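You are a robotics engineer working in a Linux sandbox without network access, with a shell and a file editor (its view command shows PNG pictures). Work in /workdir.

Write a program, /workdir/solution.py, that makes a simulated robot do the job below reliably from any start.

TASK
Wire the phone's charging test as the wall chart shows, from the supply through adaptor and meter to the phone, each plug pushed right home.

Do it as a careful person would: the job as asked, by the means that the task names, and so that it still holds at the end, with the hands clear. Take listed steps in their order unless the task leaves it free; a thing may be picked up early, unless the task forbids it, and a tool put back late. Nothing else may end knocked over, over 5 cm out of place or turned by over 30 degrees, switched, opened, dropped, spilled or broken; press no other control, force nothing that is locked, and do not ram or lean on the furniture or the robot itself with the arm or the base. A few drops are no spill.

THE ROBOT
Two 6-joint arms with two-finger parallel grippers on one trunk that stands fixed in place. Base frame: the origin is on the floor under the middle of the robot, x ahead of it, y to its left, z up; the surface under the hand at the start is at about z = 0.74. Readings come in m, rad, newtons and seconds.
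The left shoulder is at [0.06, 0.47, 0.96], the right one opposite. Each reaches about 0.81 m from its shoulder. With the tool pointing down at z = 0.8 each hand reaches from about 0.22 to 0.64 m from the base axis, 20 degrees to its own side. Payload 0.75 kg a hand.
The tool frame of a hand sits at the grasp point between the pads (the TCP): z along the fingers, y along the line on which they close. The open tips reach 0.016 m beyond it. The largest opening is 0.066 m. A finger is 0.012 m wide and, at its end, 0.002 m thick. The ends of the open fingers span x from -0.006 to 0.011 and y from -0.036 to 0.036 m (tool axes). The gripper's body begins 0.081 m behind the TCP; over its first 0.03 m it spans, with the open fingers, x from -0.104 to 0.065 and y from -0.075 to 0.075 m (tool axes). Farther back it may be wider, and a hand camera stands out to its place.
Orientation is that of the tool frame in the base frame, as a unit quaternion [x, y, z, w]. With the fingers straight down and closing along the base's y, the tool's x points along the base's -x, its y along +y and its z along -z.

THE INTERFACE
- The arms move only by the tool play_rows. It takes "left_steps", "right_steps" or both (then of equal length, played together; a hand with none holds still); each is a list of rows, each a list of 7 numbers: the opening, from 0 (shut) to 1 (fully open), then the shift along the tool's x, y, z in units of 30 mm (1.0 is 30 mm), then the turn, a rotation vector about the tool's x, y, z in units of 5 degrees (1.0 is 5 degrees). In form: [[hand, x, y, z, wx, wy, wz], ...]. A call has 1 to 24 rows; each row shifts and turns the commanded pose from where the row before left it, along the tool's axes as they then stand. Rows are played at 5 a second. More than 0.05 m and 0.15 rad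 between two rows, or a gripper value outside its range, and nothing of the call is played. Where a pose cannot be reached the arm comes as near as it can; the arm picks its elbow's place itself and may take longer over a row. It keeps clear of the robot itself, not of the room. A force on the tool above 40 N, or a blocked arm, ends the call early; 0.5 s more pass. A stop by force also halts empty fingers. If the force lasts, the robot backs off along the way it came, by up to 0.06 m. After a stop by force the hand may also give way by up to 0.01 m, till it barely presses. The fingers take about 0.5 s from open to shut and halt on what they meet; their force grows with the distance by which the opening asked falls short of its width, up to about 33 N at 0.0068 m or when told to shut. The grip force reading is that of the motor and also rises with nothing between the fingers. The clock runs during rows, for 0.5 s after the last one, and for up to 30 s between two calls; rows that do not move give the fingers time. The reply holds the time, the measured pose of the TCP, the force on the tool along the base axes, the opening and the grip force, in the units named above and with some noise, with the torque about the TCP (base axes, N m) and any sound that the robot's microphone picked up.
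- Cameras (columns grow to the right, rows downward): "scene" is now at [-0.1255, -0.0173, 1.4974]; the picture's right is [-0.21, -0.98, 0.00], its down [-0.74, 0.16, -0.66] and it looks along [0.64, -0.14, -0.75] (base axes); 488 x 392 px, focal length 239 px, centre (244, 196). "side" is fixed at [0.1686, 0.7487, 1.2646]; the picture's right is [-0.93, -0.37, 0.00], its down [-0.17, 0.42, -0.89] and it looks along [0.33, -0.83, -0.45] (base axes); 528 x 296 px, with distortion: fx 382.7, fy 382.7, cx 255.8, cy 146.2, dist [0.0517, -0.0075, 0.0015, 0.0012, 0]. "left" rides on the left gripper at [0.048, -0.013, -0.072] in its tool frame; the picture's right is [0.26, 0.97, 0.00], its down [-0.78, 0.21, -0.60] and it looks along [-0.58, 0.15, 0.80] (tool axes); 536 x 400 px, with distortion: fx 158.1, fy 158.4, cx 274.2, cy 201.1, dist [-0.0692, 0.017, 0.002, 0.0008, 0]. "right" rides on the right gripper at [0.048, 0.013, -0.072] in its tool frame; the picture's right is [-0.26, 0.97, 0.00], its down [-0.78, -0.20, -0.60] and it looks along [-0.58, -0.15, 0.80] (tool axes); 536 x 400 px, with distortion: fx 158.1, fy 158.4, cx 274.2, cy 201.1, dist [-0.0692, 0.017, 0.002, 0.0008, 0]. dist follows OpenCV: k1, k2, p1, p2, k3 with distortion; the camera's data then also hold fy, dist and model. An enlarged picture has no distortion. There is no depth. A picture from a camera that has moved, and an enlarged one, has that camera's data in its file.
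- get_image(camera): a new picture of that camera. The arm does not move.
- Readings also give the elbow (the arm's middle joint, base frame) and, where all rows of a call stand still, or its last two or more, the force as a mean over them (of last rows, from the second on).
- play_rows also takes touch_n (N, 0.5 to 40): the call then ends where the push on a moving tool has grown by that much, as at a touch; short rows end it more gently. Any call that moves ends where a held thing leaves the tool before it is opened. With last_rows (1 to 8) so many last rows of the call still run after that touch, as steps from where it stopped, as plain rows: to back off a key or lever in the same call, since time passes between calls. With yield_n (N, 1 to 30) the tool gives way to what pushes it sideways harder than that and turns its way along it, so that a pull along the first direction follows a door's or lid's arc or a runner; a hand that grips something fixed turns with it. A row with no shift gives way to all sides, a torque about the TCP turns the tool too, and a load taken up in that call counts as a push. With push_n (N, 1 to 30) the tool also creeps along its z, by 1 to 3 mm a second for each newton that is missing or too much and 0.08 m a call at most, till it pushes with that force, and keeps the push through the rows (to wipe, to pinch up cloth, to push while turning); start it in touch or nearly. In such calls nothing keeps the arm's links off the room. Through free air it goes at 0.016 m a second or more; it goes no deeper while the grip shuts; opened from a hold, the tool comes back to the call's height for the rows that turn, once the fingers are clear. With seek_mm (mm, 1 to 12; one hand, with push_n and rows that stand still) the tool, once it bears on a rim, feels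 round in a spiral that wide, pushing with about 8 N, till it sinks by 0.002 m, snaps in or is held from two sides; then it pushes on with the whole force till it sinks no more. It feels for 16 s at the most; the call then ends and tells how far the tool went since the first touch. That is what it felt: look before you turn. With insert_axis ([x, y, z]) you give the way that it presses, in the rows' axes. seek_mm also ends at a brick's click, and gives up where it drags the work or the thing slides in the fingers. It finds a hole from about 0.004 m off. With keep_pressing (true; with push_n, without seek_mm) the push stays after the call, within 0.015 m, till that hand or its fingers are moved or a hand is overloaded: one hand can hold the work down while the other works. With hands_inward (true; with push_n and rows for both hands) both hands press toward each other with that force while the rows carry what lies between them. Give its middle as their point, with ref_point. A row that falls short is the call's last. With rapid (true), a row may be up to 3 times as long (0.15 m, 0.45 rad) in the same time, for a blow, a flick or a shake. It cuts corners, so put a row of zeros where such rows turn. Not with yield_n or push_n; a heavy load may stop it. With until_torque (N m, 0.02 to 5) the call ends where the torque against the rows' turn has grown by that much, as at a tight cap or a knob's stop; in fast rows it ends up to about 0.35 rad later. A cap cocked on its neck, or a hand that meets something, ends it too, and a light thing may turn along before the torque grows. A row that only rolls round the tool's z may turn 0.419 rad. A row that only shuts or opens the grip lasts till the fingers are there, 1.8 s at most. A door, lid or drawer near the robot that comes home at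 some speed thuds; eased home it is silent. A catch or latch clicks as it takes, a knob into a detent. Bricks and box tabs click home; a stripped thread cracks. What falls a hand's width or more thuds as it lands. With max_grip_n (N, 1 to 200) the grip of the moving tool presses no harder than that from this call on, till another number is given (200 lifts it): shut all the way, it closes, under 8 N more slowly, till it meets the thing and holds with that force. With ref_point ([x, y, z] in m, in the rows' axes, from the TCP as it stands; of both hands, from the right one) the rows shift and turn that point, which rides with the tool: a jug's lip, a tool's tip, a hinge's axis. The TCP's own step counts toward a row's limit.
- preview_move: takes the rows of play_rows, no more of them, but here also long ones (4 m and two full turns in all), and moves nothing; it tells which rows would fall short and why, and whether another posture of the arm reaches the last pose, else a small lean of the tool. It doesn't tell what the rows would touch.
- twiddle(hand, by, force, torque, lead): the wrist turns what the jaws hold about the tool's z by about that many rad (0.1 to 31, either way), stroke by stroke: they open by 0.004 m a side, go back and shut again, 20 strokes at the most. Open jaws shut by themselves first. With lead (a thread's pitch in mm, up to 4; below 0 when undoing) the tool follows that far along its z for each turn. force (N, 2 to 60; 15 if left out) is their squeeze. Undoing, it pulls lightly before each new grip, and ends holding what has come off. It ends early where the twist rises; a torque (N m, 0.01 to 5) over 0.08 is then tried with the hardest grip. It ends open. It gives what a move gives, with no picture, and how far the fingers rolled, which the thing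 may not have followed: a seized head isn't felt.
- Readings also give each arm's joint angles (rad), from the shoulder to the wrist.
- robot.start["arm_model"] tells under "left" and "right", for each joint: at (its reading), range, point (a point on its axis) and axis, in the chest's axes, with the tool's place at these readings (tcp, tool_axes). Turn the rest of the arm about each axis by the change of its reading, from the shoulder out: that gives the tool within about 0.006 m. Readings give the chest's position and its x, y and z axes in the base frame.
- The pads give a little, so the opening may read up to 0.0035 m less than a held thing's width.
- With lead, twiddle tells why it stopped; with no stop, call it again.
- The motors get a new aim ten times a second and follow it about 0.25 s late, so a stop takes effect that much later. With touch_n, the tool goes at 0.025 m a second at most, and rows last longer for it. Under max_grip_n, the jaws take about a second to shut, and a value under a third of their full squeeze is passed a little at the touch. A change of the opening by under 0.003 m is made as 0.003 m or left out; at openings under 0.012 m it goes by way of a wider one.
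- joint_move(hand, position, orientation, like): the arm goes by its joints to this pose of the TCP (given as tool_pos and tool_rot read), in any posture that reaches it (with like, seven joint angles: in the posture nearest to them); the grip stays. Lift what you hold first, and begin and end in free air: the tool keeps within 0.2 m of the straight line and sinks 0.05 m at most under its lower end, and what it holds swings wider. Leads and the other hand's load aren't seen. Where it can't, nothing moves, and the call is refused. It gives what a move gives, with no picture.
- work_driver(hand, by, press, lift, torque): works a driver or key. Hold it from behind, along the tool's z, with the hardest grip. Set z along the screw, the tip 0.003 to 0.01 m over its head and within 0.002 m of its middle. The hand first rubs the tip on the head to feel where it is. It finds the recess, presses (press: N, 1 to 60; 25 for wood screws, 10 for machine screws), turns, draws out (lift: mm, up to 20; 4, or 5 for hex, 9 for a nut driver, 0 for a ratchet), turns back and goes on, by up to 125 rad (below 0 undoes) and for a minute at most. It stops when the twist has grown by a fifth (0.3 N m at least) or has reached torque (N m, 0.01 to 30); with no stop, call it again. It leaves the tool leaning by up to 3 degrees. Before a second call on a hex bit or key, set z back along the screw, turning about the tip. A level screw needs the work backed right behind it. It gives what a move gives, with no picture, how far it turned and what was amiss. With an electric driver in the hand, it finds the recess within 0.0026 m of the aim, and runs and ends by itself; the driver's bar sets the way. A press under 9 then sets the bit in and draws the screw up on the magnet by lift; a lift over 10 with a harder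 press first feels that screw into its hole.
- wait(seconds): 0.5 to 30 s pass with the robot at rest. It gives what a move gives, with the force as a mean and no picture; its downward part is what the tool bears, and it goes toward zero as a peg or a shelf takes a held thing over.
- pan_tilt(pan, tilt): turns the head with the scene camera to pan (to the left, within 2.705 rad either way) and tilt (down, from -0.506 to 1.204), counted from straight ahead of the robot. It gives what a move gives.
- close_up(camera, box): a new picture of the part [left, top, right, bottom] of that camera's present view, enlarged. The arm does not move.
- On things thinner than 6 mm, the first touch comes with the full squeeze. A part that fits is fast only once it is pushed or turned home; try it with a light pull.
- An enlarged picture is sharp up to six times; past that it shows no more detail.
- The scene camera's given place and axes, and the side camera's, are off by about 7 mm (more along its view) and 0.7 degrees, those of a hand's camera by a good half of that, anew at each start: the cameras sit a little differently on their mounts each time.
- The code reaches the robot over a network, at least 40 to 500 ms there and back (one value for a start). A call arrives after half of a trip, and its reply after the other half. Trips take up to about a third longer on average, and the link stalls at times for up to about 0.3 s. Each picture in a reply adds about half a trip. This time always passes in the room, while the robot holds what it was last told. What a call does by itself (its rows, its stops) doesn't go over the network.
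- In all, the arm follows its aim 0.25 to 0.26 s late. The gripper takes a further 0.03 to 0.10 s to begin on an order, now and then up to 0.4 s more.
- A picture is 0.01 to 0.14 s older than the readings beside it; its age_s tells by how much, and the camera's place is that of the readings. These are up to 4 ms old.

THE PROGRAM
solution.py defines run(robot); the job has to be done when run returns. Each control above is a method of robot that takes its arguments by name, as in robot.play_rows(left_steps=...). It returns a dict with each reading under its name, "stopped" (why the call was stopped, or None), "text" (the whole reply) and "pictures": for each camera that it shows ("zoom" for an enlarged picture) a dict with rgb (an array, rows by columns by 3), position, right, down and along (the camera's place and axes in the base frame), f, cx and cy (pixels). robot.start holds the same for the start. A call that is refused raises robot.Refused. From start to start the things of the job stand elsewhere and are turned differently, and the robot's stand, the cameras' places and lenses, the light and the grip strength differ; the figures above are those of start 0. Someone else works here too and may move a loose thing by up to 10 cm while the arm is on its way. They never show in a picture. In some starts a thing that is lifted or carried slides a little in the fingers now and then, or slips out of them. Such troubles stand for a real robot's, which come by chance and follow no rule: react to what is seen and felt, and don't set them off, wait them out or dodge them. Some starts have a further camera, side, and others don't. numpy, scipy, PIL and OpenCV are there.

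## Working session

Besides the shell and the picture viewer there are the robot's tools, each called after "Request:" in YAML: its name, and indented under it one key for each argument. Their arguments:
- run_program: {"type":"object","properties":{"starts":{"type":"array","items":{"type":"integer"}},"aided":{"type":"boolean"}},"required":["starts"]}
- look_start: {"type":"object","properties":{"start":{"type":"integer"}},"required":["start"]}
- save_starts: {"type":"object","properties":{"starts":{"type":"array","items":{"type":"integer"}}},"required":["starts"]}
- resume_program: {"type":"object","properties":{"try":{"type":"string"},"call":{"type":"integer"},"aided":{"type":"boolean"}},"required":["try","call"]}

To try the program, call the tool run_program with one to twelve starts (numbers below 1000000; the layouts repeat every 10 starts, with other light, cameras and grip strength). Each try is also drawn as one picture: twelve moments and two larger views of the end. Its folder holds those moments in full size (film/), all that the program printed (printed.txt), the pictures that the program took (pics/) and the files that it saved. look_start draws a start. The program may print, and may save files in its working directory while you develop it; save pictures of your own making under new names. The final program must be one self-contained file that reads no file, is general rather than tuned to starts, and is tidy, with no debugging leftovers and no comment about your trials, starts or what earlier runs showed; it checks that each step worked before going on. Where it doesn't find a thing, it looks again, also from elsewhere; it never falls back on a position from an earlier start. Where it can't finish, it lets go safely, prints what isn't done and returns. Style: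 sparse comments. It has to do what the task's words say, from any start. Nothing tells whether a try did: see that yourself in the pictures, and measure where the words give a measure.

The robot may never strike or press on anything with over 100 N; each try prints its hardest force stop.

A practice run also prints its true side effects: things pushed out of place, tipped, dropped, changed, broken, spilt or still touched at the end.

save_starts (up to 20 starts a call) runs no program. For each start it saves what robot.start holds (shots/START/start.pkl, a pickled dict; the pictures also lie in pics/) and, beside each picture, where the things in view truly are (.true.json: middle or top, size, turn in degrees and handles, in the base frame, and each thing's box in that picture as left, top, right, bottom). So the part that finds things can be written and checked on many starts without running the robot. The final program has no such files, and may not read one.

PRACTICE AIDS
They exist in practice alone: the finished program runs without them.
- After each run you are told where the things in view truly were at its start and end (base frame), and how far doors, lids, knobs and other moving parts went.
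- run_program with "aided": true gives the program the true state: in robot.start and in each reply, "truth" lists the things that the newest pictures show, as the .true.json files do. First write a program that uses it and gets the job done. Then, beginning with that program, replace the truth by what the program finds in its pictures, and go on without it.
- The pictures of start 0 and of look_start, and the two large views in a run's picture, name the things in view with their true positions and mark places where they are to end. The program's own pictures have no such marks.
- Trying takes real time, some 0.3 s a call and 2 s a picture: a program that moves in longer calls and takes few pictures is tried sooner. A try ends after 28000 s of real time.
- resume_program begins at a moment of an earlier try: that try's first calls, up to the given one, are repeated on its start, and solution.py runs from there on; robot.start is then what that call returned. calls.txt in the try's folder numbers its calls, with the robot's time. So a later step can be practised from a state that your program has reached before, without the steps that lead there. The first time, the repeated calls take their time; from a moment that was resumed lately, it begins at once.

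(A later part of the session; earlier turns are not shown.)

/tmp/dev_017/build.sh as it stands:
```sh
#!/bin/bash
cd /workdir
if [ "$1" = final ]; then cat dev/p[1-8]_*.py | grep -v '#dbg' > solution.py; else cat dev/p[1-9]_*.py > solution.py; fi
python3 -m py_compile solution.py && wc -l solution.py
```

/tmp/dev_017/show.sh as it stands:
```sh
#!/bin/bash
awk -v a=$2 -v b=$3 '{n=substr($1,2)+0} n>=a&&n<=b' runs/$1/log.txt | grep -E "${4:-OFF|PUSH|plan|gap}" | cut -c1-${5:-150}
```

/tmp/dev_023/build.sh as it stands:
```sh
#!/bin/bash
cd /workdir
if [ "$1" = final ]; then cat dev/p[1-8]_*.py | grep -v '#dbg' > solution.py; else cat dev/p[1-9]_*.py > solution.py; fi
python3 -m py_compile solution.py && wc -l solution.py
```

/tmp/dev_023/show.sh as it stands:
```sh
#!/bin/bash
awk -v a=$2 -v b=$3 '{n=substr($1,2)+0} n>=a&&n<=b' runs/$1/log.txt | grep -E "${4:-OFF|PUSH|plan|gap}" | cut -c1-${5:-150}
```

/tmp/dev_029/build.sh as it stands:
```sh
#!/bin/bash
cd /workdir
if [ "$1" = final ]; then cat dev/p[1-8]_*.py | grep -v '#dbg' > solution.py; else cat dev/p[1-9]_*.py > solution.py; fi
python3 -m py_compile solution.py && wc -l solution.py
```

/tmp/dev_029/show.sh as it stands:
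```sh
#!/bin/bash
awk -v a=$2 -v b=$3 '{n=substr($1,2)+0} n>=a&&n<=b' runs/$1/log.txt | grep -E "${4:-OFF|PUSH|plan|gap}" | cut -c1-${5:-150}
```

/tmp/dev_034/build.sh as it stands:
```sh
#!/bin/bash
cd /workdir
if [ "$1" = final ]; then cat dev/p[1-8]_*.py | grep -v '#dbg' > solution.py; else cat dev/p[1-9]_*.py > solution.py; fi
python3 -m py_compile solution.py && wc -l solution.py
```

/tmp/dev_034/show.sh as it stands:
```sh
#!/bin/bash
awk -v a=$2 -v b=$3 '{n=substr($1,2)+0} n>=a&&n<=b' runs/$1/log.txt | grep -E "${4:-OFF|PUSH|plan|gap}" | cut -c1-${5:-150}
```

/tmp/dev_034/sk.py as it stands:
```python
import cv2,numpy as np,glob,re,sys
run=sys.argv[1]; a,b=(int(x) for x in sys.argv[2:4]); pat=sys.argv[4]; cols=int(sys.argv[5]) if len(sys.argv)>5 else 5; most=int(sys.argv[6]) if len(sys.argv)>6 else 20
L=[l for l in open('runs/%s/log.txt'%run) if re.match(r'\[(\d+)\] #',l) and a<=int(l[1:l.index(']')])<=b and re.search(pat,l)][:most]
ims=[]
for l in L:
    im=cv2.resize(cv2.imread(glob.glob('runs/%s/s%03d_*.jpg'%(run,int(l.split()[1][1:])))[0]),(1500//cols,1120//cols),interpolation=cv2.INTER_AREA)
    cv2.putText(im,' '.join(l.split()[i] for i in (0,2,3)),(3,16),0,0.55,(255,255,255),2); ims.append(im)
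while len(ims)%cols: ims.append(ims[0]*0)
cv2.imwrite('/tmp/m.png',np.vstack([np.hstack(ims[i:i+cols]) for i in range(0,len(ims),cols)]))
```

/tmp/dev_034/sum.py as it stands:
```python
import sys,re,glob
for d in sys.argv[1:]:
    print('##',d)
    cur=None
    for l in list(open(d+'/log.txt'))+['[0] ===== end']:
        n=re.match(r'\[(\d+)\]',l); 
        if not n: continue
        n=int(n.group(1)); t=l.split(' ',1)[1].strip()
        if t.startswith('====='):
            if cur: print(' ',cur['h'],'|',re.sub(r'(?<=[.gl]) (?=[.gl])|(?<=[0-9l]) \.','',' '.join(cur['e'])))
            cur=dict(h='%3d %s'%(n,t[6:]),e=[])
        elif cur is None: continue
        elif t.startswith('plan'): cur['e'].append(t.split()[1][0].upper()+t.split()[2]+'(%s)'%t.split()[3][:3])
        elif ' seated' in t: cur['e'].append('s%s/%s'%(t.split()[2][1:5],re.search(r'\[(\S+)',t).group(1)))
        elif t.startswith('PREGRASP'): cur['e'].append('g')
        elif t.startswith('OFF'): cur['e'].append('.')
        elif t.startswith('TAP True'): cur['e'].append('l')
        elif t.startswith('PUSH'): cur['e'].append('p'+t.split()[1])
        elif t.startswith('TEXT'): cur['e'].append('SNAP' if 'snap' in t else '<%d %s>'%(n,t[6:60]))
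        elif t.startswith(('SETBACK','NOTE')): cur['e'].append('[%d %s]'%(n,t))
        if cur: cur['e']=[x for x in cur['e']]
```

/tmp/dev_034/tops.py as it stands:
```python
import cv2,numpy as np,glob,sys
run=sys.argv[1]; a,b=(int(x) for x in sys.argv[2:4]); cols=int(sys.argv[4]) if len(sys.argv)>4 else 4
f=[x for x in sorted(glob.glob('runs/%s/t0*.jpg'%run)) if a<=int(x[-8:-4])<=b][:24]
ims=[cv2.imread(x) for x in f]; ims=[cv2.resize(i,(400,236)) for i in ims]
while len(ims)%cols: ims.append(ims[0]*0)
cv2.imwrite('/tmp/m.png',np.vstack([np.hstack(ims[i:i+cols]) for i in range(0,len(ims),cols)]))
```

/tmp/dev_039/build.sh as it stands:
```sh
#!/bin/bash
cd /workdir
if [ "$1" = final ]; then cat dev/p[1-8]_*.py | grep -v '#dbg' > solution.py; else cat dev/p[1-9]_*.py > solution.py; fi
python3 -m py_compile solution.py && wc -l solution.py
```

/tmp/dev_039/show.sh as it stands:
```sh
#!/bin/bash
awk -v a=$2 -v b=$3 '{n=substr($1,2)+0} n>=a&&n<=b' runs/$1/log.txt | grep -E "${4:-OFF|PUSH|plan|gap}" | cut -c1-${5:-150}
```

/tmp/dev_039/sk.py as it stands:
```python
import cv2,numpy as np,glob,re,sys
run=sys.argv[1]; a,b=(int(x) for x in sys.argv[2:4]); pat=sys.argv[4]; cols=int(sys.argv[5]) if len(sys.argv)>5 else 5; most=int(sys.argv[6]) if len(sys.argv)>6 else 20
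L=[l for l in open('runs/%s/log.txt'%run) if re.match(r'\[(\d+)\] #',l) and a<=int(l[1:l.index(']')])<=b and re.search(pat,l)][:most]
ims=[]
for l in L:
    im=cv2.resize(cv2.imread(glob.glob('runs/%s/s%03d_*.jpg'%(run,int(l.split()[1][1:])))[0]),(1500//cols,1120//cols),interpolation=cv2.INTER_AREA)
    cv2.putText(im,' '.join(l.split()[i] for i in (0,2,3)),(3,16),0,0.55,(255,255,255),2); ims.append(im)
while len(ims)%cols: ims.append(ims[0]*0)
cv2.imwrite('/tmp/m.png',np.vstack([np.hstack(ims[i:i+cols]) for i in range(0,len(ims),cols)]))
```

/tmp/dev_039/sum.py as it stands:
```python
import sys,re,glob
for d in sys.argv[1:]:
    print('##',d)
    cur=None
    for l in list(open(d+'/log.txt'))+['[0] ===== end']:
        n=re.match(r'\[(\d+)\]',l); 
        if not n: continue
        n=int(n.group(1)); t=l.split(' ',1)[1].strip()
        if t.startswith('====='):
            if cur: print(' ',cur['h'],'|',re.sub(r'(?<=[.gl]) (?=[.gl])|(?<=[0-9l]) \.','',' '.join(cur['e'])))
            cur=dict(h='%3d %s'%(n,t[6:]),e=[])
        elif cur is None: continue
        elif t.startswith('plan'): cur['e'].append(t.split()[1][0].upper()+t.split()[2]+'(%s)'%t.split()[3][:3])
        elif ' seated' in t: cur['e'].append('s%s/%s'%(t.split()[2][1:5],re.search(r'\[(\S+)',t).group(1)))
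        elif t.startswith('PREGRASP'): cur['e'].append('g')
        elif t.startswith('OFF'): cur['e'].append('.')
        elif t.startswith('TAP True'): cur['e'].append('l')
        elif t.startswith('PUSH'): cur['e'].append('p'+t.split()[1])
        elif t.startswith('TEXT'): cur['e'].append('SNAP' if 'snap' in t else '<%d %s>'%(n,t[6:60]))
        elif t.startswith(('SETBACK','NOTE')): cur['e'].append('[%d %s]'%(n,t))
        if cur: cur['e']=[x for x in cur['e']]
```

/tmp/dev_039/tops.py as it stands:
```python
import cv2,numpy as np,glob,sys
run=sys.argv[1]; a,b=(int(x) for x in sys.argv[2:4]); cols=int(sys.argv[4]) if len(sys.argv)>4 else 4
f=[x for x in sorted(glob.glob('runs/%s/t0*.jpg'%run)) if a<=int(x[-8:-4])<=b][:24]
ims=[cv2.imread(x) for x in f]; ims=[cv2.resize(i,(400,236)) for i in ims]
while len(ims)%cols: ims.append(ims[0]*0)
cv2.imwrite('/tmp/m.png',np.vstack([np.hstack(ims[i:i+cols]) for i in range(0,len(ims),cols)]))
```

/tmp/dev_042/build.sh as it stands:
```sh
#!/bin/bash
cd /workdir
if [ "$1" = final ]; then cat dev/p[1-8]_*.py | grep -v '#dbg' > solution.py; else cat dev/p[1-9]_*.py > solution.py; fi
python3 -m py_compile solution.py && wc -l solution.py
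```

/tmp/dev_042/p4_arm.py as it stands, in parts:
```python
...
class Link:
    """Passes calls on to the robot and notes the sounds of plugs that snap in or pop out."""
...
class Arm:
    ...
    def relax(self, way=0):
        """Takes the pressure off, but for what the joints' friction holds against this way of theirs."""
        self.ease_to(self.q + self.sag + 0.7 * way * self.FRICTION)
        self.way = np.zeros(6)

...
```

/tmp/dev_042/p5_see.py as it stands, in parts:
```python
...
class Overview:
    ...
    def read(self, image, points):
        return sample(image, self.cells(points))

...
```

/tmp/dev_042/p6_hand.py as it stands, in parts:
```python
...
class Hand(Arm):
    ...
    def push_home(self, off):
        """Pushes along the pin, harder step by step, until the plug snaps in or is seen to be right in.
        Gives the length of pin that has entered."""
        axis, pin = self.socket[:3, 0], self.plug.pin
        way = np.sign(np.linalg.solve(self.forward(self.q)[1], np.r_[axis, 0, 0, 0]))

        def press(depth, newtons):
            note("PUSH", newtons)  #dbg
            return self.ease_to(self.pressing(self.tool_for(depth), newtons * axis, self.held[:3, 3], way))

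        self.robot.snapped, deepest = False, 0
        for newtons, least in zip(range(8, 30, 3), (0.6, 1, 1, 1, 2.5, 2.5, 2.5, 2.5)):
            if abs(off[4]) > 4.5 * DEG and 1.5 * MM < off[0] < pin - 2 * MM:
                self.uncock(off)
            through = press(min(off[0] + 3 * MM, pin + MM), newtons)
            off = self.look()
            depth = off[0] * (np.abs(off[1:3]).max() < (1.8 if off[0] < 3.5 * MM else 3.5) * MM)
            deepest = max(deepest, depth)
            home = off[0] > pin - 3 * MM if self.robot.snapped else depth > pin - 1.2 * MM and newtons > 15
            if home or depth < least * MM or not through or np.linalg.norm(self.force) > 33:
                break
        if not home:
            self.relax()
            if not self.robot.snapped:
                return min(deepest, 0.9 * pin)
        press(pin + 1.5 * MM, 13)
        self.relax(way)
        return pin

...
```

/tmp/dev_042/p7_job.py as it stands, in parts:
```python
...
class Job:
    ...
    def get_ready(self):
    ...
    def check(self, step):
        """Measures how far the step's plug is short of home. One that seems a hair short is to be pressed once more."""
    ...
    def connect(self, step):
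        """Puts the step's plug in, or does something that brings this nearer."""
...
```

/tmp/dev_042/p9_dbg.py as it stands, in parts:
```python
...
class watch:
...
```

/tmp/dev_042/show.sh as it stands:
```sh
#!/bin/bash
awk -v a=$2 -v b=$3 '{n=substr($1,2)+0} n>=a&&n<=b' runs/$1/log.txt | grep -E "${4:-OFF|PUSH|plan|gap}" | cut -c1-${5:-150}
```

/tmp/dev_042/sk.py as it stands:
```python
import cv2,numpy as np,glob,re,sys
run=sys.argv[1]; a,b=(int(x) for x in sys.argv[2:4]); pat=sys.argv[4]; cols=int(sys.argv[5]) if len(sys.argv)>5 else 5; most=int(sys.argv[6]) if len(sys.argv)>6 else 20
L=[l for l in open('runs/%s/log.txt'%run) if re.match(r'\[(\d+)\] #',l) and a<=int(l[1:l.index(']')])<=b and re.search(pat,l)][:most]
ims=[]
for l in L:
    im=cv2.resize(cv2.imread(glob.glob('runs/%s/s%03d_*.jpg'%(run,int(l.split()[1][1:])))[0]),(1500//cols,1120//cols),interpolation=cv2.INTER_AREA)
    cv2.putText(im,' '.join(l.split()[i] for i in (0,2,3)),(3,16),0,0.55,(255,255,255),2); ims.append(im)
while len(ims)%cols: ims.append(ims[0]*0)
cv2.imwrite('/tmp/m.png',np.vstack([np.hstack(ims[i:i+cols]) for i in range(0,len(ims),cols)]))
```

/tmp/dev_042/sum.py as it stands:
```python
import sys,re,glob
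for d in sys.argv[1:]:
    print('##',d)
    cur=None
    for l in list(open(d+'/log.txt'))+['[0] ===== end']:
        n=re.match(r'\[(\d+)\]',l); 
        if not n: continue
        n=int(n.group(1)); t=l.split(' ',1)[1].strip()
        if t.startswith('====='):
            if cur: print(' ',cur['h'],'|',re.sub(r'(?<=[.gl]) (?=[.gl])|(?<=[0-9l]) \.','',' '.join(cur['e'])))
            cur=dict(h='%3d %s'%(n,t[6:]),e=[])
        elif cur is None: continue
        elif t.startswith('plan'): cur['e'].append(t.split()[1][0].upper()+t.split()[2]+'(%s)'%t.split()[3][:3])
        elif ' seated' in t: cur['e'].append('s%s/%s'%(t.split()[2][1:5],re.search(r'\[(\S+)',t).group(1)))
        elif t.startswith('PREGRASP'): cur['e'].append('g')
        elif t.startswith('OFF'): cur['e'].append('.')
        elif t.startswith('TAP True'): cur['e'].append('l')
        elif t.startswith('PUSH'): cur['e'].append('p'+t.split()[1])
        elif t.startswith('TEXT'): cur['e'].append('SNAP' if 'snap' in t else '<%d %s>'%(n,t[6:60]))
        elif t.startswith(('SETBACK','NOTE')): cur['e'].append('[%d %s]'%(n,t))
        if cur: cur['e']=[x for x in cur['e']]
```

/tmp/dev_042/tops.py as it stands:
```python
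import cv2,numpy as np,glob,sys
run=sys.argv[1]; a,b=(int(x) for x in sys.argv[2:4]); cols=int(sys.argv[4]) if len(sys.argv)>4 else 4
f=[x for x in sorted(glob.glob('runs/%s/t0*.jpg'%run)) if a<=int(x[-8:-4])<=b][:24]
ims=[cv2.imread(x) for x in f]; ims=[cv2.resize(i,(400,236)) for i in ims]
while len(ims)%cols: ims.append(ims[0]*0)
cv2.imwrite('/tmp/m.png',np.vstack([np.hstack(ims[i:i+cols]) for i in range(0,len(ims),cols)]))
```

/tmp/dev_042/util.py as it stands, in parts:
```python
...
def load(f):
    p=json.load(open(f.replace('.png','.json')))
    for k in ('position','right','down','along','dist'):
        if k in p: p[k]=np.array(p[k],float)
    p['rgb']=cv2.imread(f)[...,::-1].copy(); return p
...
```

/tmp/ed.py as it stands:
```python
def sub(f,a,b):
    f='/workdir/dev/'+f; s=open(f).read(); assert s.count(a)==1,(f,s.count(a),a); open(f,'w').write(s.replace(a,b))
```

```bash
cd /workdir; cat dev/resume.sh; cat dev/x2.py | head -50
```

```text
#!/bin/bash
# debug build that goes on with the whole job from a resumed moment of start $1
cd /workdir; dev/build.sh; cat >> solution.py <<EOF


def run(robot):
    robot = watch(robot)
    robot.start = _pk.load(open('/workdir/shots/$1/start.pkl', 'rb'))
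    job = Job(Link(robot))
    job.get_ready()
    for step in job.steps:
        step.pushed = True; job.check(step)
    job.wire()
    print([str(step) for step in job.steps if not step.done])
EOF


def experiment(self, arm, plug, held, device, label, place):
    st = dict(held=held, place=place)
    axis = (place @ pose(device.sockets[label]))[:3, 0]
    def tool(gap, y=0, z=0):
        return st["place"] @ pose(device.sockets[label]) @ pose((-plug.pin - gap, y, z)) @ inv(st["held"])
    def measure(mm=1.2):
        st["held"], st["place"] = self.look(arm, plug, st["held"], device, label, st["place"], mm, 0.3, 0.55, carry(arm.pose, PAD + 0.01 * X))
        return step_of(inv(st["place"] @ pose(device.sockets[label])) @ arm.pose @ st["held"] @ pose(plug.pin * X))
    def aim(depth, y, z, F):
        T = tool(-depth, y, z)
        q = arm.posture_for(T)
        lever = carry(T, st["held"][:3, 3]) - T[:3, 3]
        return q + lag + arm.forward(q)[1].T @ np.r_[F * axis, np.cross(lever, F * axis)] / arm.STIFFNESS
    for k in range(4):
        for name in ("straight", "slide", "seek", "zigzag"):
            y0 = -1.2 * MM if name == "slide" else 0
            for attempt in range(3):
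                arm.arrive(tool(0.002, y0), axis)
                off = measure()
                if np.abs(off[1:3] - (y0, 0)).max() < 0.9 * MM:
                    break
            lag = arm.sag + arm.way * arm.FRICTION
            a0 = arm.aim
            if name == "straight":
                a1 = aim(0.0025, 0, 0, 0)
                arm.play([a0 + (a1 - a0) * s / 6 for s in range(1, 7)])
            elif name == "slide":
                a1, a2 = aim(0, y0, 0, 0), aim(0.0035, 0.5 * MM, 0, 2)
                arm.play([a0 + (a1 - a0) * s / 3 for s in range(1, 4)] + [a1 + (a2 - a1) * s / 10 for s in range(1, 11)])
            elif name == "zigzag":
                a1 = aim(0.0005, 0, 0, 0)
                path = [(0, 0), (-2, 0), (-4, 0), (-2, 0), (0, 0), (2, 0), (4, 0), (3, 2), (1, 3), (-1, 3), (-3, 3), (-4, 1), (-4, -1), (-3, -3), (-1, -3), (1, -3), (3, -3), (3, -1), (1, 0), (0, 0)]
                arm.play([a0 + (a1 - a0) * s / 3 for s in range(1, 4)] + [aim(0.001, y * MM, z * MM, 5) for y, z in path])
            else:
                a1 = aim(0.0005, 0, 0, 0)
                arm.play([a0 + (a1 - a0) * s / 3 for s in range(1, 4)])
                r = arm.robot.play_rows(**{arm.side + "_steps": [[0.0] * 7] * 3}, push_n=6, seek_mm=3, insert_axis=(arm.command[:3, :3].T @ axis).tolist())
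                arm.take(r)
                arm.command = arm.forward(arm.q + lag)[0]; arm.aim = arm.q + lag
            end = measure(2)
            note("TRY", name, attempt, off[:3] / MM, "->", end[:3] / MM, end[3:] / DEG, arm.force)
            arm.go(arm.pose @ st["held"] @ pose(-0.012 * X) @ inv(st["held"]), pace=0.004)
            measure(2)
    arm.go(tool(0.05), shifted(tool(0.05), -0.035 * Z))


WIRING = [WIRING[k] for k in (4, 5)]
```

Request:
save_starts:
  starts: [309]

```text
shots/309: start.pkl, pics/000_scene.true.json, pics/000_right.true.json, pics/000_left.true.json, pics/000_side.true.json
```

```bash
cd /workdir; dev/build.sh; cat >> solution.py <<'E'


def run(robot):
    robot = watch(robot)
    robot.start = _pk.load(open('/workdir/shots/309/start.pkl', 'rb'))
    job = Job(Link(robot))
    job.get_ready()
    for step in job.steps:
        step.pushed = True; job.check(step)
    step = job.steps[7]; step.done = False; step.short = 0.0; step.tries = 1
    job.connect(step)
    job.check(step)
E
```

```text
1911 solution.py
```

Request:
resume_program:
  try: "046_start309"
  call: 349

```text
start 309: the program ran to its end; ended at 658 s after 53 calls; force stops 0; side effects: none; picture: runs/049_start309/film.png
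truly, at the start (base frame, m): black lead middle [0.293, 0.303, 0.743]; black test plug middle [0.387, 0.381, 0.745], turned -70.0 degrees; black test plug middle [0.415, 0.305, 0.745], turned -70.0 degrees; red lead middle [0.335, 0.111, 0.743]; red test plug middle [0.43, 0.188, 0.745], turned -70.0 degrees; red test plug middle [0.457, 0.112, 0.745], turned -70.0 degrees; white lead middle [0.265, -0.002, 0.742]; white wide plug middle [0.375, 0.041, 0.744], turned -89.0 degrees; white narrow plug middle [0.376, -0.039, 0.744], turned -89.0 degrees; green lead middle [0.341, -0.038, 0.743]; green wide plug middle [0.46, -0.034, 0.744], turned -107.0 degrees; green narrow plug middle [0.435, -0.11, 0.744], turned -107.0 degrees; purple lens cloth middle [0.543, 0.59, 0.754], its own corners [[0.569, 0.624, 0.741], [0.53, 0.704, 0.741], [0.405, 0.6, 0.757], [0.523, 0.539, 0.741]], 44% lying open; pink polishing cloth middle [0.34, 0.656, 0.758], its own corners [[0.343, 0.575, 0.741], [0.279, 0.669, 0.741], [0.308, 0.767, 0.752], [0.385, 0.603, 0.741]], 38% lying open
truly, at the end (base frame, m): black lead middle [0.411, 0.313, 0.761]; black test plug middle [0.519, 0.392, 0.782], turned -90.0 degrees; black test plug middle [0.519, 0.229, 0.782], turned -90.0 degrees; red lead middle [0.411, 0.263, 0.762]; red test plug middle [0.519, 0.342, 0.782], turned -90.0 degrees; red test plug middle [0.519, 0.182, 0.782], turned -90.0 degrees; white lead middle [0.414, 0.047, 0.762]; white wide plug middle [0.517, 0.128, 0.782], turned -90.0 degrees; white narrow plug middle [0.517, 0.013, 0.782], turned -89.0 degrees; green lead middle [0.418, -0.085, 0.763]; green wide plug middle [0.518, -0.048, 0.782], turned -90.0 degrees; green narrow plug middle [0.517, -0.182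, 0.782], turned -90.0 degrees; pink polishing cloth middle [0.34, 0.656, 0.758], its own corners [[0.343, 0.575, 0.741], [0.279, 0.669, 0.741], [0.308, 0.767, 0.752], [0.385, 0.603, 0.741]], 38% lying open
```

```bash
cd /workdir; dev/show.sh 049_start309 0 60 'OFF|PUSH|TEXT|seated|TAP|UNCOCK|gap|plan' 200
```

```text
[17] #7 seated (0.89 98) 0.983 [0.293 -0.061 0.009] (0.624 365)
[18] #8 seated (0.815 99) 0.977 [0.600 -0.010 -0.025] (0.53 295)
[19] #9 seated (0.879 98) 0.999 [0.026 -0.052 0.080] (0.69 334)
[20] #10 seated (0.852 99) 0.999 [1.01 0.07 0.00] (0.593 266)
[21] #11 seated (0.908 133) 0.99 [0.531 0.253 0.087] (0.711 224)
[22] #12 seated (0.81 132) 0.989 [-0.155 0.290 0.071] (0.611 284)
[23] #13 seated (0.93 134) 0.974 [-0.283 -0.058 0.023] (0.66 242)
[24] #14 seated (0.821 130) 0.984 [0.94 -0.12 0.16] (0.479 208)
[26] plan right 40/0 0.0402 [0.74 0.61 1.80 -1.21 0.49 1.79] [0.73 0.63 1.76 -1.18 0.49 1.74]
[36] gap 11.6 [1.80 1.60 1.90]
[38] OFF [6.4 0.2 0.6] [0.71 0.38 -3.45] [1.80 1.60 1.90]
[38] PUSH 8
[40] OFF [7.1 0.4 0.5] [-0.30 -3.40 -0.77] [-12.9 -0.7 5.1]
[40] PUSH 11
[42] OFF [6.4 0.6 1.5] [-0.0 -8.3 0.2] [-18.1 -6.9 4.4]
[42] PUSH 14
[44] OFF [7.2 0.7 -0.3] [0.412 0.475 0.794] [-25.8 -10.9 6.8]
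[44] PUSH 17
[46] OFF [7.7 0.5 -0.1] [-0.03 -2.21 0.55] [-26.9 -7.1 5.8]
[46] PUSH 13
[53] #28 seated (0.821 130) 0.982 [1.20 -0.19 0.05] (0.484 208)
```

```bash
cd /workdir; python3 - <<'E'
import glob,cv2,numpy as np
fs=sorted(glob.glob('runs/046_start301/pics/*_zoom.png'))[-8:]
cv2.imwrite('/tmp/m.png',np.hstack([cv2.imread(fs[k]) for k in (0,1,4)]))
E
```

```text
(no output)
```

View /tmp/m.png

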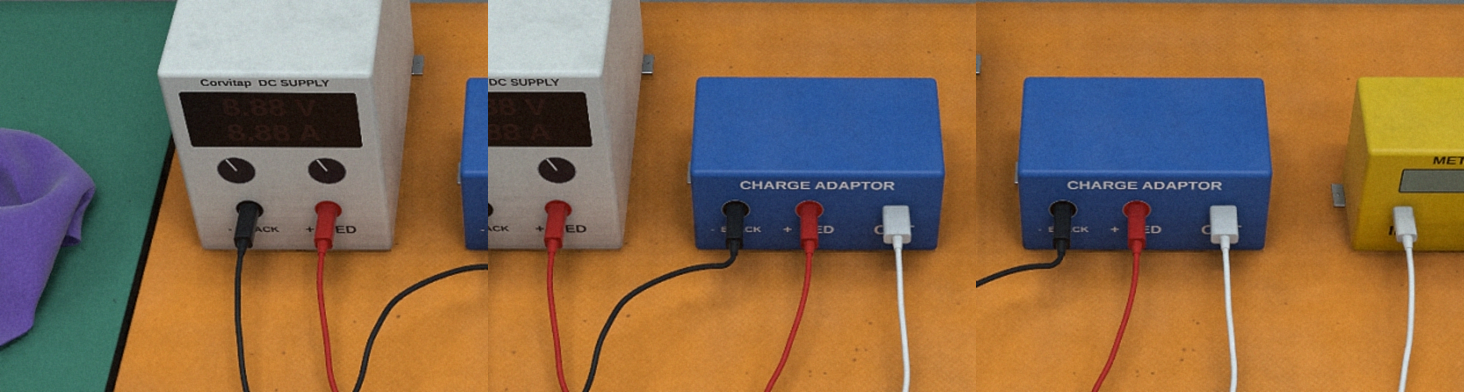

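```bash
cd /workdir; python3 dev/sum.py runs/046_start301 | head -6; python3 dev/tops.py 046_start301 0 260 3
```

```text
## runs/046_start301
   19 black test supply - | L40/0(0.2) g....l. p8 p11 p14 SNAP . p13 s0.83/0.143
   57 black test adaptor - | L40/15(1.0) g....l. p8 p11 p14 SNAP . p13 s0.93/-0.034
   95 red test supply + | L40/0(1.5) g....l. p8 p11 p14 p17 SNAP . p13 s0.85/-0.225
  135 red test adaptor + | R45/15(1.9) gg....l. p8 p11 p14 SNAP . p13 s0.91/-0.108
  175 white wide adaptor OUT | R40/0(0.6) gg....l. p8l. p8 p11 p14 SNAP . p13 s0.94/-0.082
```

View /tmp/m.png

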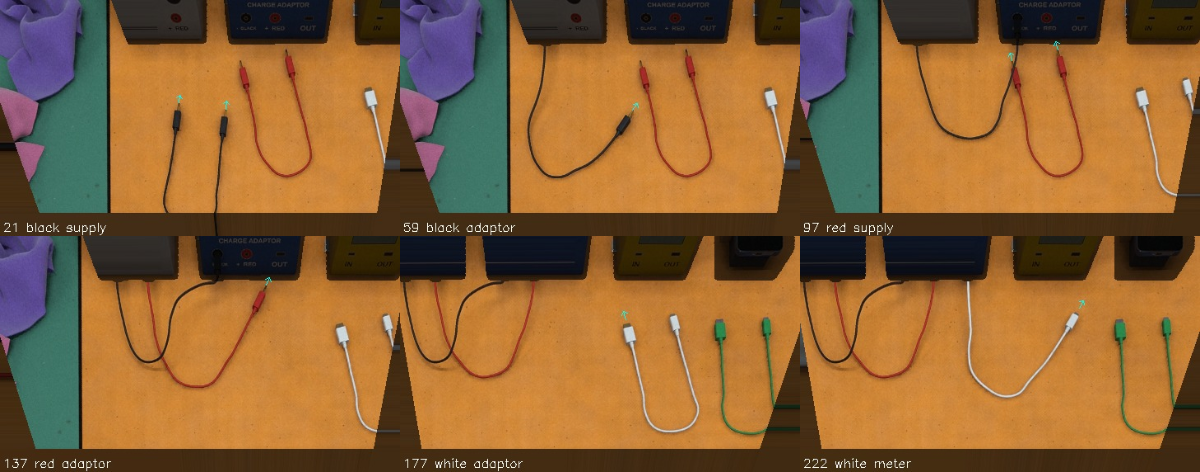

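```bash
cd /workdir; dev/show.sh 046_start301 95 134 'beside|clear|gap|settle|OFF|TEXT|plan' 160; python3 - <<'E'
import pickle,numpy as np
np.set_printoptions(precision=3,suppress=True)
for m in pickle.load(open('/workdir/runs/046_start301/moves.pkl','rb')):
    if 104<=m['n']<=134: print(m['n'],m['tool_pos'],m['wrist_force'].round(0),m['opening'])
E
python3 dev/sk.py 046_start301 98 130 'sight|held|device' 4 12
```

```text
[97] beside white 0.174
[97] beside black 48.7
[97] plan left 40/0 1.57 [1.03 1.00 1.14 -0.81 0.97 1.67] [0.76 0.72 1.57 -0.95 0.58 1.46]
[104] clear black 0
[104] clear green 0
[104] clear white 0
[105] settle -0.195 [7.3 -12.3 -5.8]
[107] gap 9.7 [-0.30 2.30 -0.40]
[111] OFF [-44.2 -6.4 69.9] [0.3 4.2 -1.6] [7.6 -11.1 -6.1]
[114] OFF [-19.4 0.5 -0.1] [0.39 -1.61 1.19] [-5.8 7.2 4.5]
[116] OFF [-1.98 -0.72 1.86] [-0.013 -0.460 -0.449] [-6.8 7.4 4.4]
[118] OFF [-3.9 0.5 0.4] [-0.044 0.216 0.085] [-6.3 5.5 2.7]
[120] OFF [4.9 -0.3 0.4] [-0.018 -0.525 -0.386] [-8.7 5.7 3.6]
[122] OFF [11.3 -0.3 0.1] [0.039 0.041 -0.178] [-13.4 7.7 2.1]
[124] OFF [13.2 -0.3 0.0] [0.040 -0.027 -0.374] [-19.5 7.4 2.8]
[126] OFF [14.5 -0.4 -0.4] [-0.170 -0.046 -0.358] [-22.3 9.2 3.7]
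[127] TEXT (heard: snap)
[128] OFF [18.3 -0.5 -0.4] [-0.192 0.060 -0.734] [-23.1 8.8 1.8]
105 [0.454 0.044 0.755] [  7. -12.  -6.] 0.0267
106 [0.455 0.043 0.755] [ 2. -4. -1.] 0.0267
107 [0.455 0.043 0.756] [-0.  2. -0.] 0.0097
108 [0.416 0.037 0.787] [  6. -12.  -8.] 0.0097
110 [0.449 0.146 0.866] [  8. -11.  -6.] 0.0097
112 [0.458 0.155 0.793] [ 1. -2.  3.] 0.0097
113 [0.475 0.154 0.792] [-6.  7.  4.] 0.0097
115 [0.49  0.154 0.794] [-7.  7.  4.] 0.0097
117 [0.489 0.154 0.793] [-6.  6.  3.] 0.0097
119 [0.498 0.154 0.793] [-9.  6.  4.] 0.0097
121 [0.504 0.153 0.793] [-13.   8.   2.] 0.0097
123 [0.506 0.154 0.793] [-20.   7.   3.] 0.0097
125 [0.507 0.153 0.793] [-22.   9.   4.] 0.0097
127 [0.511 0.153 0.793] [-23.   9.   2.] 0.0097
129 [0.511 0.153 0.793] [-20.   8.   2.] 0.0097
130 [0.51  0.153 0.793] [-3.  1.  3.] 0.0097
131 [0.51  0.153 0.793] [ 2. -2. -0.] 0.0218
132 [0.494 0.153 0.82 ] [ 8. -8. -7.] 0.0218
133 [0.381 0.633 1.229] [-6. -3. -5.] 0.0218
134 [0.368 0.707 1.274] [-4. -4. -6.] 0.0218
```

View /tmp/m.png

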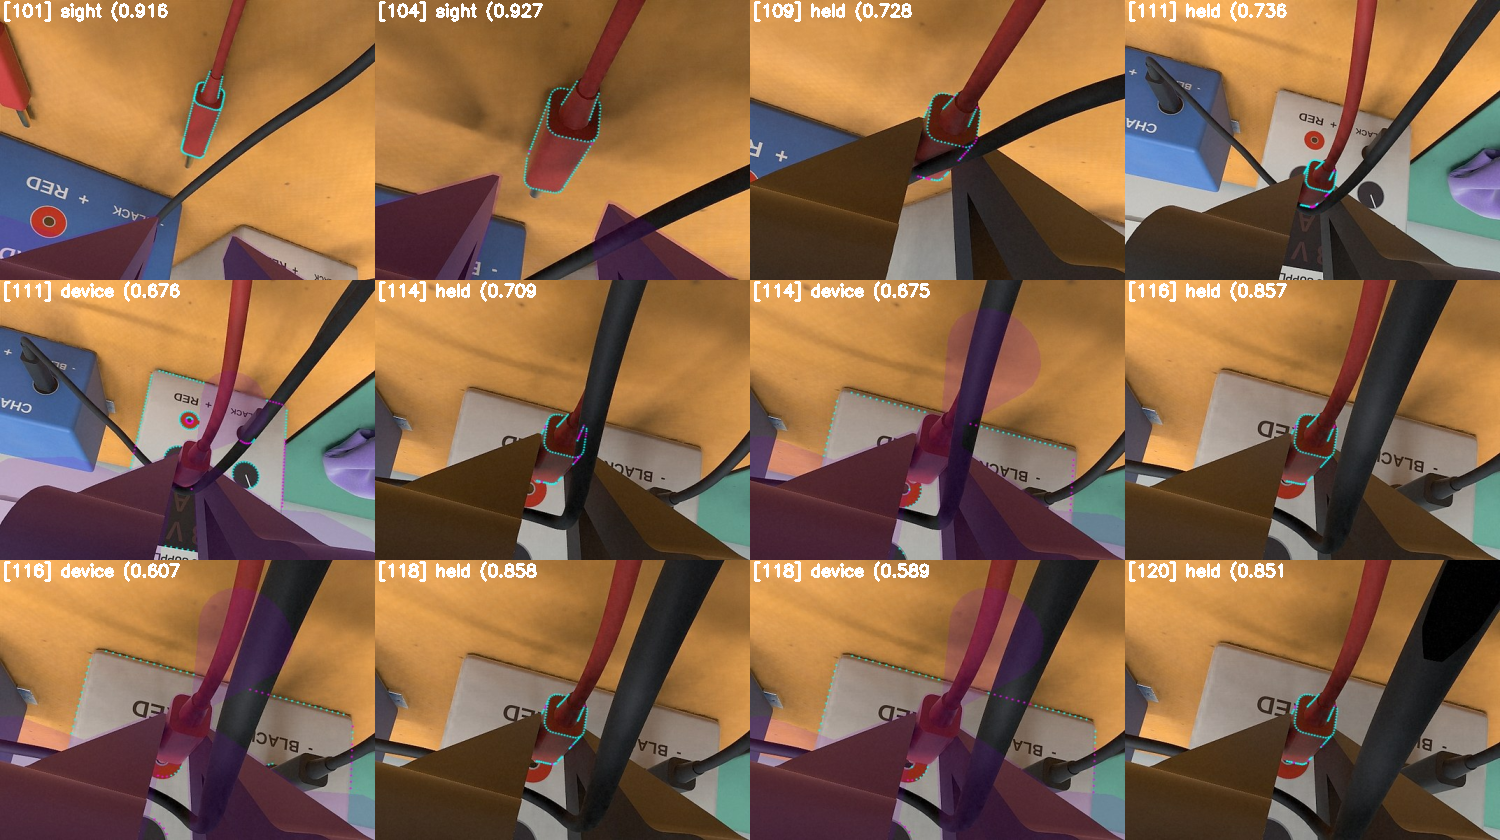

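```bash
cd /workdir; python3 - <<'E'
exec(open('/tmp/ed.py').read())
sub('p6_hand.py',"""        press(pin + 1.5 * MM, 13)
        self.relax(way)
""","""        self.robot.snapped = False
        press(pin + 1.5 * MM, 13)
        if self.robot.snapped:
            press(pin + 3.5 * MM, 13)
        self.relax(way)
""")
E
dev/build.sh; dev/show.sh 046_start307 211 268 'OFF|PUSH|TEXT|TAP|UNCOCK|gap|plan|SETBACK' 150; dev/show.sh 046_start303 394 436 'OFF|PUSH|TEXT|TAP|UNCOCK|gap|plan|SETBACK|held' 150
```

```text
1914 solution.py
[213] plan left 40/0 1.33 [1.09 0.77 1.66 -1.39 0.43 1.78] [0.97 1.05 0.92 -0.84 0.87 1.36]
[223] gap 11.6 [1.10 -1.00 -0.10]
[227] OFF [-39.1 -1.0 65.9] [1.26 -2.11 -0.30] [-7.3 11.9 1.6]
[230] OFF [-18.5 2.7 0.9] [-0.318 -0.772 0.468] [-7.9 11.7 3.9]
[231] TAP False [0.200 0.200]
[232] OFF [-4.6 -2.1 0.4] [-0.269 -0.154 -0.090] [-9.1 12.4 2.9]
[233] TAP False [0.200 0.200]
[234] OFF [-3.8 0.1 0.3] [0.390 0.392 0.209] [-8.9 13.3 2.3]
[235] TAP True [0.200 0.200]
[236] OFF [1.84 -0.79 0.21] [0.279 -0.286 -0.494] [-13.3 12.8 0.8]
[236] PUSH 8
[238] OFF [2.18 -1.16 -0.04] [0.47 -3.15 0.27] [-23.3 19.6 4.9]
[238] PUSH 11
[240] OFF [2.30 -1.24 -0.23] [0.36 -1.93 0.20] [-26.2 21.0 4.4]
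[242] TAP True [0.400 0.000]
[243] OFF [1.50 -2.00 2.23] [-0.27 -2.23 -0.67] [-10.3 7.1 2.3]
[244] TAP True [0.400 0.000]
[245] OFF [2.02 -0.63 0.92] [-0.473 0.506 -0.595] [-2.9 -3.9 -0.5]
[245] PUSH 8
[247] OFF [3.5 -0.7 0.3] [-0.018 -0.672 0.575] [-22.5 20.5 5.4]
[247] PUSH 11
[249] OFF [3.8 -0.8 0.9] [0.5 -4.8 -0.2] [-27.5 23.4 4.2]
[251] TAP True [0.400 0.000]
[252] OFF [0.94 -2.24 -0.06] [-0.41 -2.48 -0.41] [-0.1 -7.3 1.3]
[253] TAP True [0.400 0.000]
[254] OFF [1.45 -1.46 0.24] [-0.30 1.74 -0.27] [-4.2 -2.0 1.0]
[254] PUSH 8
[256] OFF [1.48 -1.19 -0.47] [-0.3 -7.2 0.1] [-10.2 -0.6 5.1]
[256] PUSH 11
[266] SETBACK out of the left hand's reach
[396] plan right 40/0 0.19 [0.64 0.61 2.07 1.64 -0.66 -0.64] [0.57 0.54 2.00 1.31 -0.37 -0.88]
[408] gap 11.4 [3.7 2.7 -0.2]
[410] #198 held (0.819 107) [-3.08 -0.38 -3.24] [0.09 0.85 -0.04]
[412] #199 held (0.769 109) [-0.204 0.243 -0.029] [0.006 0.297 -0.021]
[412] OFF [-29.7 -1.4 77.3] [-0.19 -2.02 -0.45] [0.2 0.8 -4.5]
[415] #201 held (0.755 106) [-0.327 -0.190 0.589] [0.08 -1.11 0.16]
[415] OFF [-17.6 -2.7 -2.2] [0.18 -1.51 0.19] [-6.8 -3.4 2.7]
[416] TAP False [0.200 0.200]
[417] #203 held (0.771 111) [-2.88 0.41 1.08] [0.39 0.98 -0.47]
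[417] OFF [-7.2 2.5 1.0] [0.32 1.27 -0.42] [-6.1 -4.0 3.5]
[418] TAP False [0.200 0.200]
[419] #205 held (0.791 110) [-0.049 0.004 -0.025] [-0.031 -0.104 0.040]
[419] OFF [-3.5 0.3 0.2] [-0.210 -0.396 -0.063] [-7.2 -4.8 4.1]
[420] TAP True [0.200 0.200]
[421] #207 held (0.781 109) [0.144 0.021 0.750] [0.11 -2.54 0.18]
[421] OFF [0.08 1.32 1.42] [0.06 -2.41 0.53] [-18.8 -7.3 7.1]
[421] PUSH 8
[423] #209 held (0.804 107) [-0.012 -0.004 0.676] [0.4 -5.2 0.1]
[423] OFF [0.50 1.29 1.19] [-0.1 -5.1 0.5] [-19.5 -5.9 8.5]
[434] SETBACK the plug has shifted too far in the fingers
```

```bash
cd /workdir; dev/show.sh 046_start307 256 268 '.' 170; dev/show.sh 046_start303 423 436 '.' 170;  python3 - <<'E'
import pickle,numpy as np
np.set_printoptions(precision=3,suppress=True,linewidth=200)
for m in pickle.load(open('/workdir/runs/046_start307/moves.pkl','rb')):
    if 229<=m['n']<=266: print(m['n'],m['tool_pos'],m['wrist_force'].round(0),m['q'],(1000*(m['aim']-m['q'])).round(0),(1000*m['sag']).round(0))
E
```

```text
[256] #148 held (0.867 108) [-0.84 0.08 1.19] [-0.6 -7.4 0.2]
[256] #149 device (0.717 49) [-0.38 -1.22 1.84] [-0.016 0.059 0.099] (0.71 4)
[256] OFF [1.48 -1.19 -0.47] [-0.3 -7.2 0.1] [-10.2 -0.6 5.1]
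[256] PUSH 11
[259] settle 1.52 [-3.2 6.3 4.0]
[260] settle 2.17 [-2.5 5.5 5.0]
[261] settle 2.79 [-3.9 9.5 8.5]
[266] SETBACK out of the left hand's reach
[267] #150 seated (0.692 132) 0.000541 [-0.271 0.355 0.020] (0.617 284)
[267] ===== white narrow meter IN
[423] #209 held (0.804 107) [-0.012 -0.004 0.676] [0.4 -5.2 0.1]
[423] #210 device (0.674 109) [0.66 -1.21 0.10] [-0.248 -0.210 0.024] (0 0)
[423] OFF [0.50 1.29 1.19] [-0.1 -5.1 0.5] [-19.5 -5.9 8.5]
[427] settle -2.53 [-3.6 -2.6 4.8]
[428] settle -0.611 [-5.5 -2.9 4.7]
[429] settle 0.386 [-8.1 -4.0 9.8]
[434] SETBACK the plug has shifted too far in the fingers
[435] #211 seated (0.442 130) 4.39e-06 [-4.9 0.2 0.0] (0.653 208)
[435] ===== green narrow phone IN
229 [0.481 0.007 0.805] [-8. 12.  4.] [ 1.016  0.939  1.101 -0.855  0.864  1.475] [ -0.  -3. -22.   1.   7.  -3.] [  0. -25.  -3.  -1.  -3.   3.]
231 [0.496 0.003 0.805] [-9. 12.  3.] [ 0.997  0.983  1.011 -0.812  0.88   1.398] [ -5.  -6. -24.   9.  10. -14.] [  2. -20. -13.  -1.   2.   2.]
233 [0.497 0.005 0.805] [-9. 13.  2.] [ 0.993  0.988  0.997 -0.799  0.897  1.377] [ -4. -12.  -8.  -2.  -4.   1.] [  2. -20. -13.  -1.   2.   2.]
235 [0.503 0.004 0.804] [-13.  13.   1.] [ 0.984  1.     0.976 -0.796  0.892  1.361] [-32. -16.  -8. -18.  -6.   6.] [  2. -20. -13.  -1.   2.   2.]
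237 [0.504 0.004 0.802] [-23.  20.   5.] [ 0.984  1.014  0.951 -0.785  0.906  1.351] [-52. -15. -18. -20.  -6.   0.] [  2. -20. -13.  -1.   2.   2.]
239 [0.505 0.004 0.802] [-26.  21.   4.] [ 0.972  1.025  0.909 -0.709  0.934  1.272] [-72. -14. -30. -15. -10. -14.] [  2. -20. -13.  -1.   2.   2.]
241 [0.506 0.005 0.803] [-5. 10.  1.] [ 0.967  1.026  0.902 -0.7    0.937  1.272] [  7. -21.  -6. -10.  -1.   2.] [  2. -20. -13.  -1.   2.   2.]
242 [0.505 0.005 0.804] [-10.   7.   2.] [ 0.962  1.018  0.901 -0.653  0.939  1.216] [-33. -14. -14. -16.  -2.   4.] [  2. -20. -13.  -1.   2.   2.]
244 [0.506 0.006 0.804] [-3. -4. -0.] [ 0.949  1.031  0.86  -0.595  0.972  1.169] [-30. -10. -20. -16.   3.  -3.] [  2. -20. -13.  -1.   2.   2.]
246 [0.508 0.006 0.802] [-22.  20.   5.] [ 0.951  1.052  0.824 -0.604  0.998  1.176] [-48. -13. -16. -27. -12.  -2.] [  2. -20. -13.  -1.   2.   2.]
248 [0.508 0.006 0.802] [-28.  23.   4.] [ 0.951  1.059  0.812 -0.602  1.005  1.155] [-72. -11. -34. -14.  -8. -14.] [  2. -20. -13.  -1.   2.   2.]
250 [0.509 0.006 0.802] [-6.  9.  1.] [ 0.949  1.061  0.808 -0.599  1.007  1.162] [  4. -22.  -9.  -4.   0.  -5.] [  2. -20. -13.  -1.   2.   2.]
251 [0.507 0.006 0.801] [-0. -7.  1.] [ 0.93   1.086  0.728 -0.483  1.073  1.059] [-32. -18. -10. -17.  -4.  -3.] [  2. -20. -13.  -1.   2.   2.]
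253 [0.508 0.007 0.802] [-4. -2.  1.] [ 0.918  1.119  0.646 -0.428  1.141  1.005] [-32. -17. -13. -16.  -3.  -3.] [  2. -20. -13.  -1.   2.   2.]
255 [0.509 0.007 0.799] [-10.  -1.   5.] [ 0.927  1.124  0.649 -0.461  1.134  1.03 ] [-52. -22.  -0. -30. -24.   2.] [  2. -20. -13.  -1.   2.   2.]
257 [0.491 0.006 0.794] [ 14. -20.  -5.] [ 0.951  1.075  0.77  -0.483  1.087  1.096] [  3. -49.   8.  -3.  -9.  -2.] [  2. -20. -13.  -1.   2.   2.]
258 [0.403 0.024 0.797] [  7. -13.  -6.] [ 1.129  0.787  1.438 -0.956  0.819  1.719] [  2. -40.   6. -11.  -5.   5.] [  1. -32.  -1.  -1.  -3.  -5.]
259 [0.404 0.025 0.776] [-3.  6.  4.] [ 1.127  0.833  1.436 -1.002  0.792  1.777] [ -4.  -5. -15.  -0.   3.  -5.] [ -0. -25.  -1.  -7.  -2.   0.]
260 [0.405 0.026 0.772] [-2.  6.  5.] [ 1.126  0.845  1.429 -1.005  0.798  1.789] [ -3.  -2. -14.  10.   7. -15.] [ -0. -21.  -5.   2.   5.  -8.]
261 [0.407 0.025 0.768] [-4. 10.  8.] [ 1.126  0.859  1.417 -1.009  0.798  1.772] [-3. -4. -4.  7. -6. -7.] [ -0. -18.  -5.   6.   4. -18.]
262 [0.406 0.024 0.768] [ 1. -1. -2.] [ 1.127  0.86   1.415 -1.007  0.798  1.773] [ -1. -27.   2.  -8.  -3.   0.] [ -0. -25.  -1.  -7.  -2.   0.]
263 [0.406 0.024 0.768] [ 4. -7. -2.] [ 1.127  0.859  1.415 -1.012  0.798  1.78 ] [ -1. -26.   2.  -3.  -3.  -7.] [ -0. -25.  -1.  -7.  -2.   0.]
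264 [0.39  0.024 0.794] [  5. -11.  -8.] [ 1.159  0.785  1.461 -0.981  0.836  1.758] [  2. -40.   7.  -4.  -1.   3.] [ -0. -25.  -1.  -7.  -2.   0.]
265 [0.335 0.536 1.153] [-4. -1. -5.] [ 0.215 -0.841  2.34  -0.979  0.836  1.758] [ -2.  10. -26.  -6.  -1.   3.] [ -0. -25.  -1.  -7.  -4.   6.]
266 [0.332 0.72  1.24 ] [-4. -3. -5.] [-0.405 -0.508  1.913 -0.969  0.834  1.749] [  4.   3. -16. -16.   1.  12.] [ -0. -25.  -1.  -7.  -4.   6.]
```

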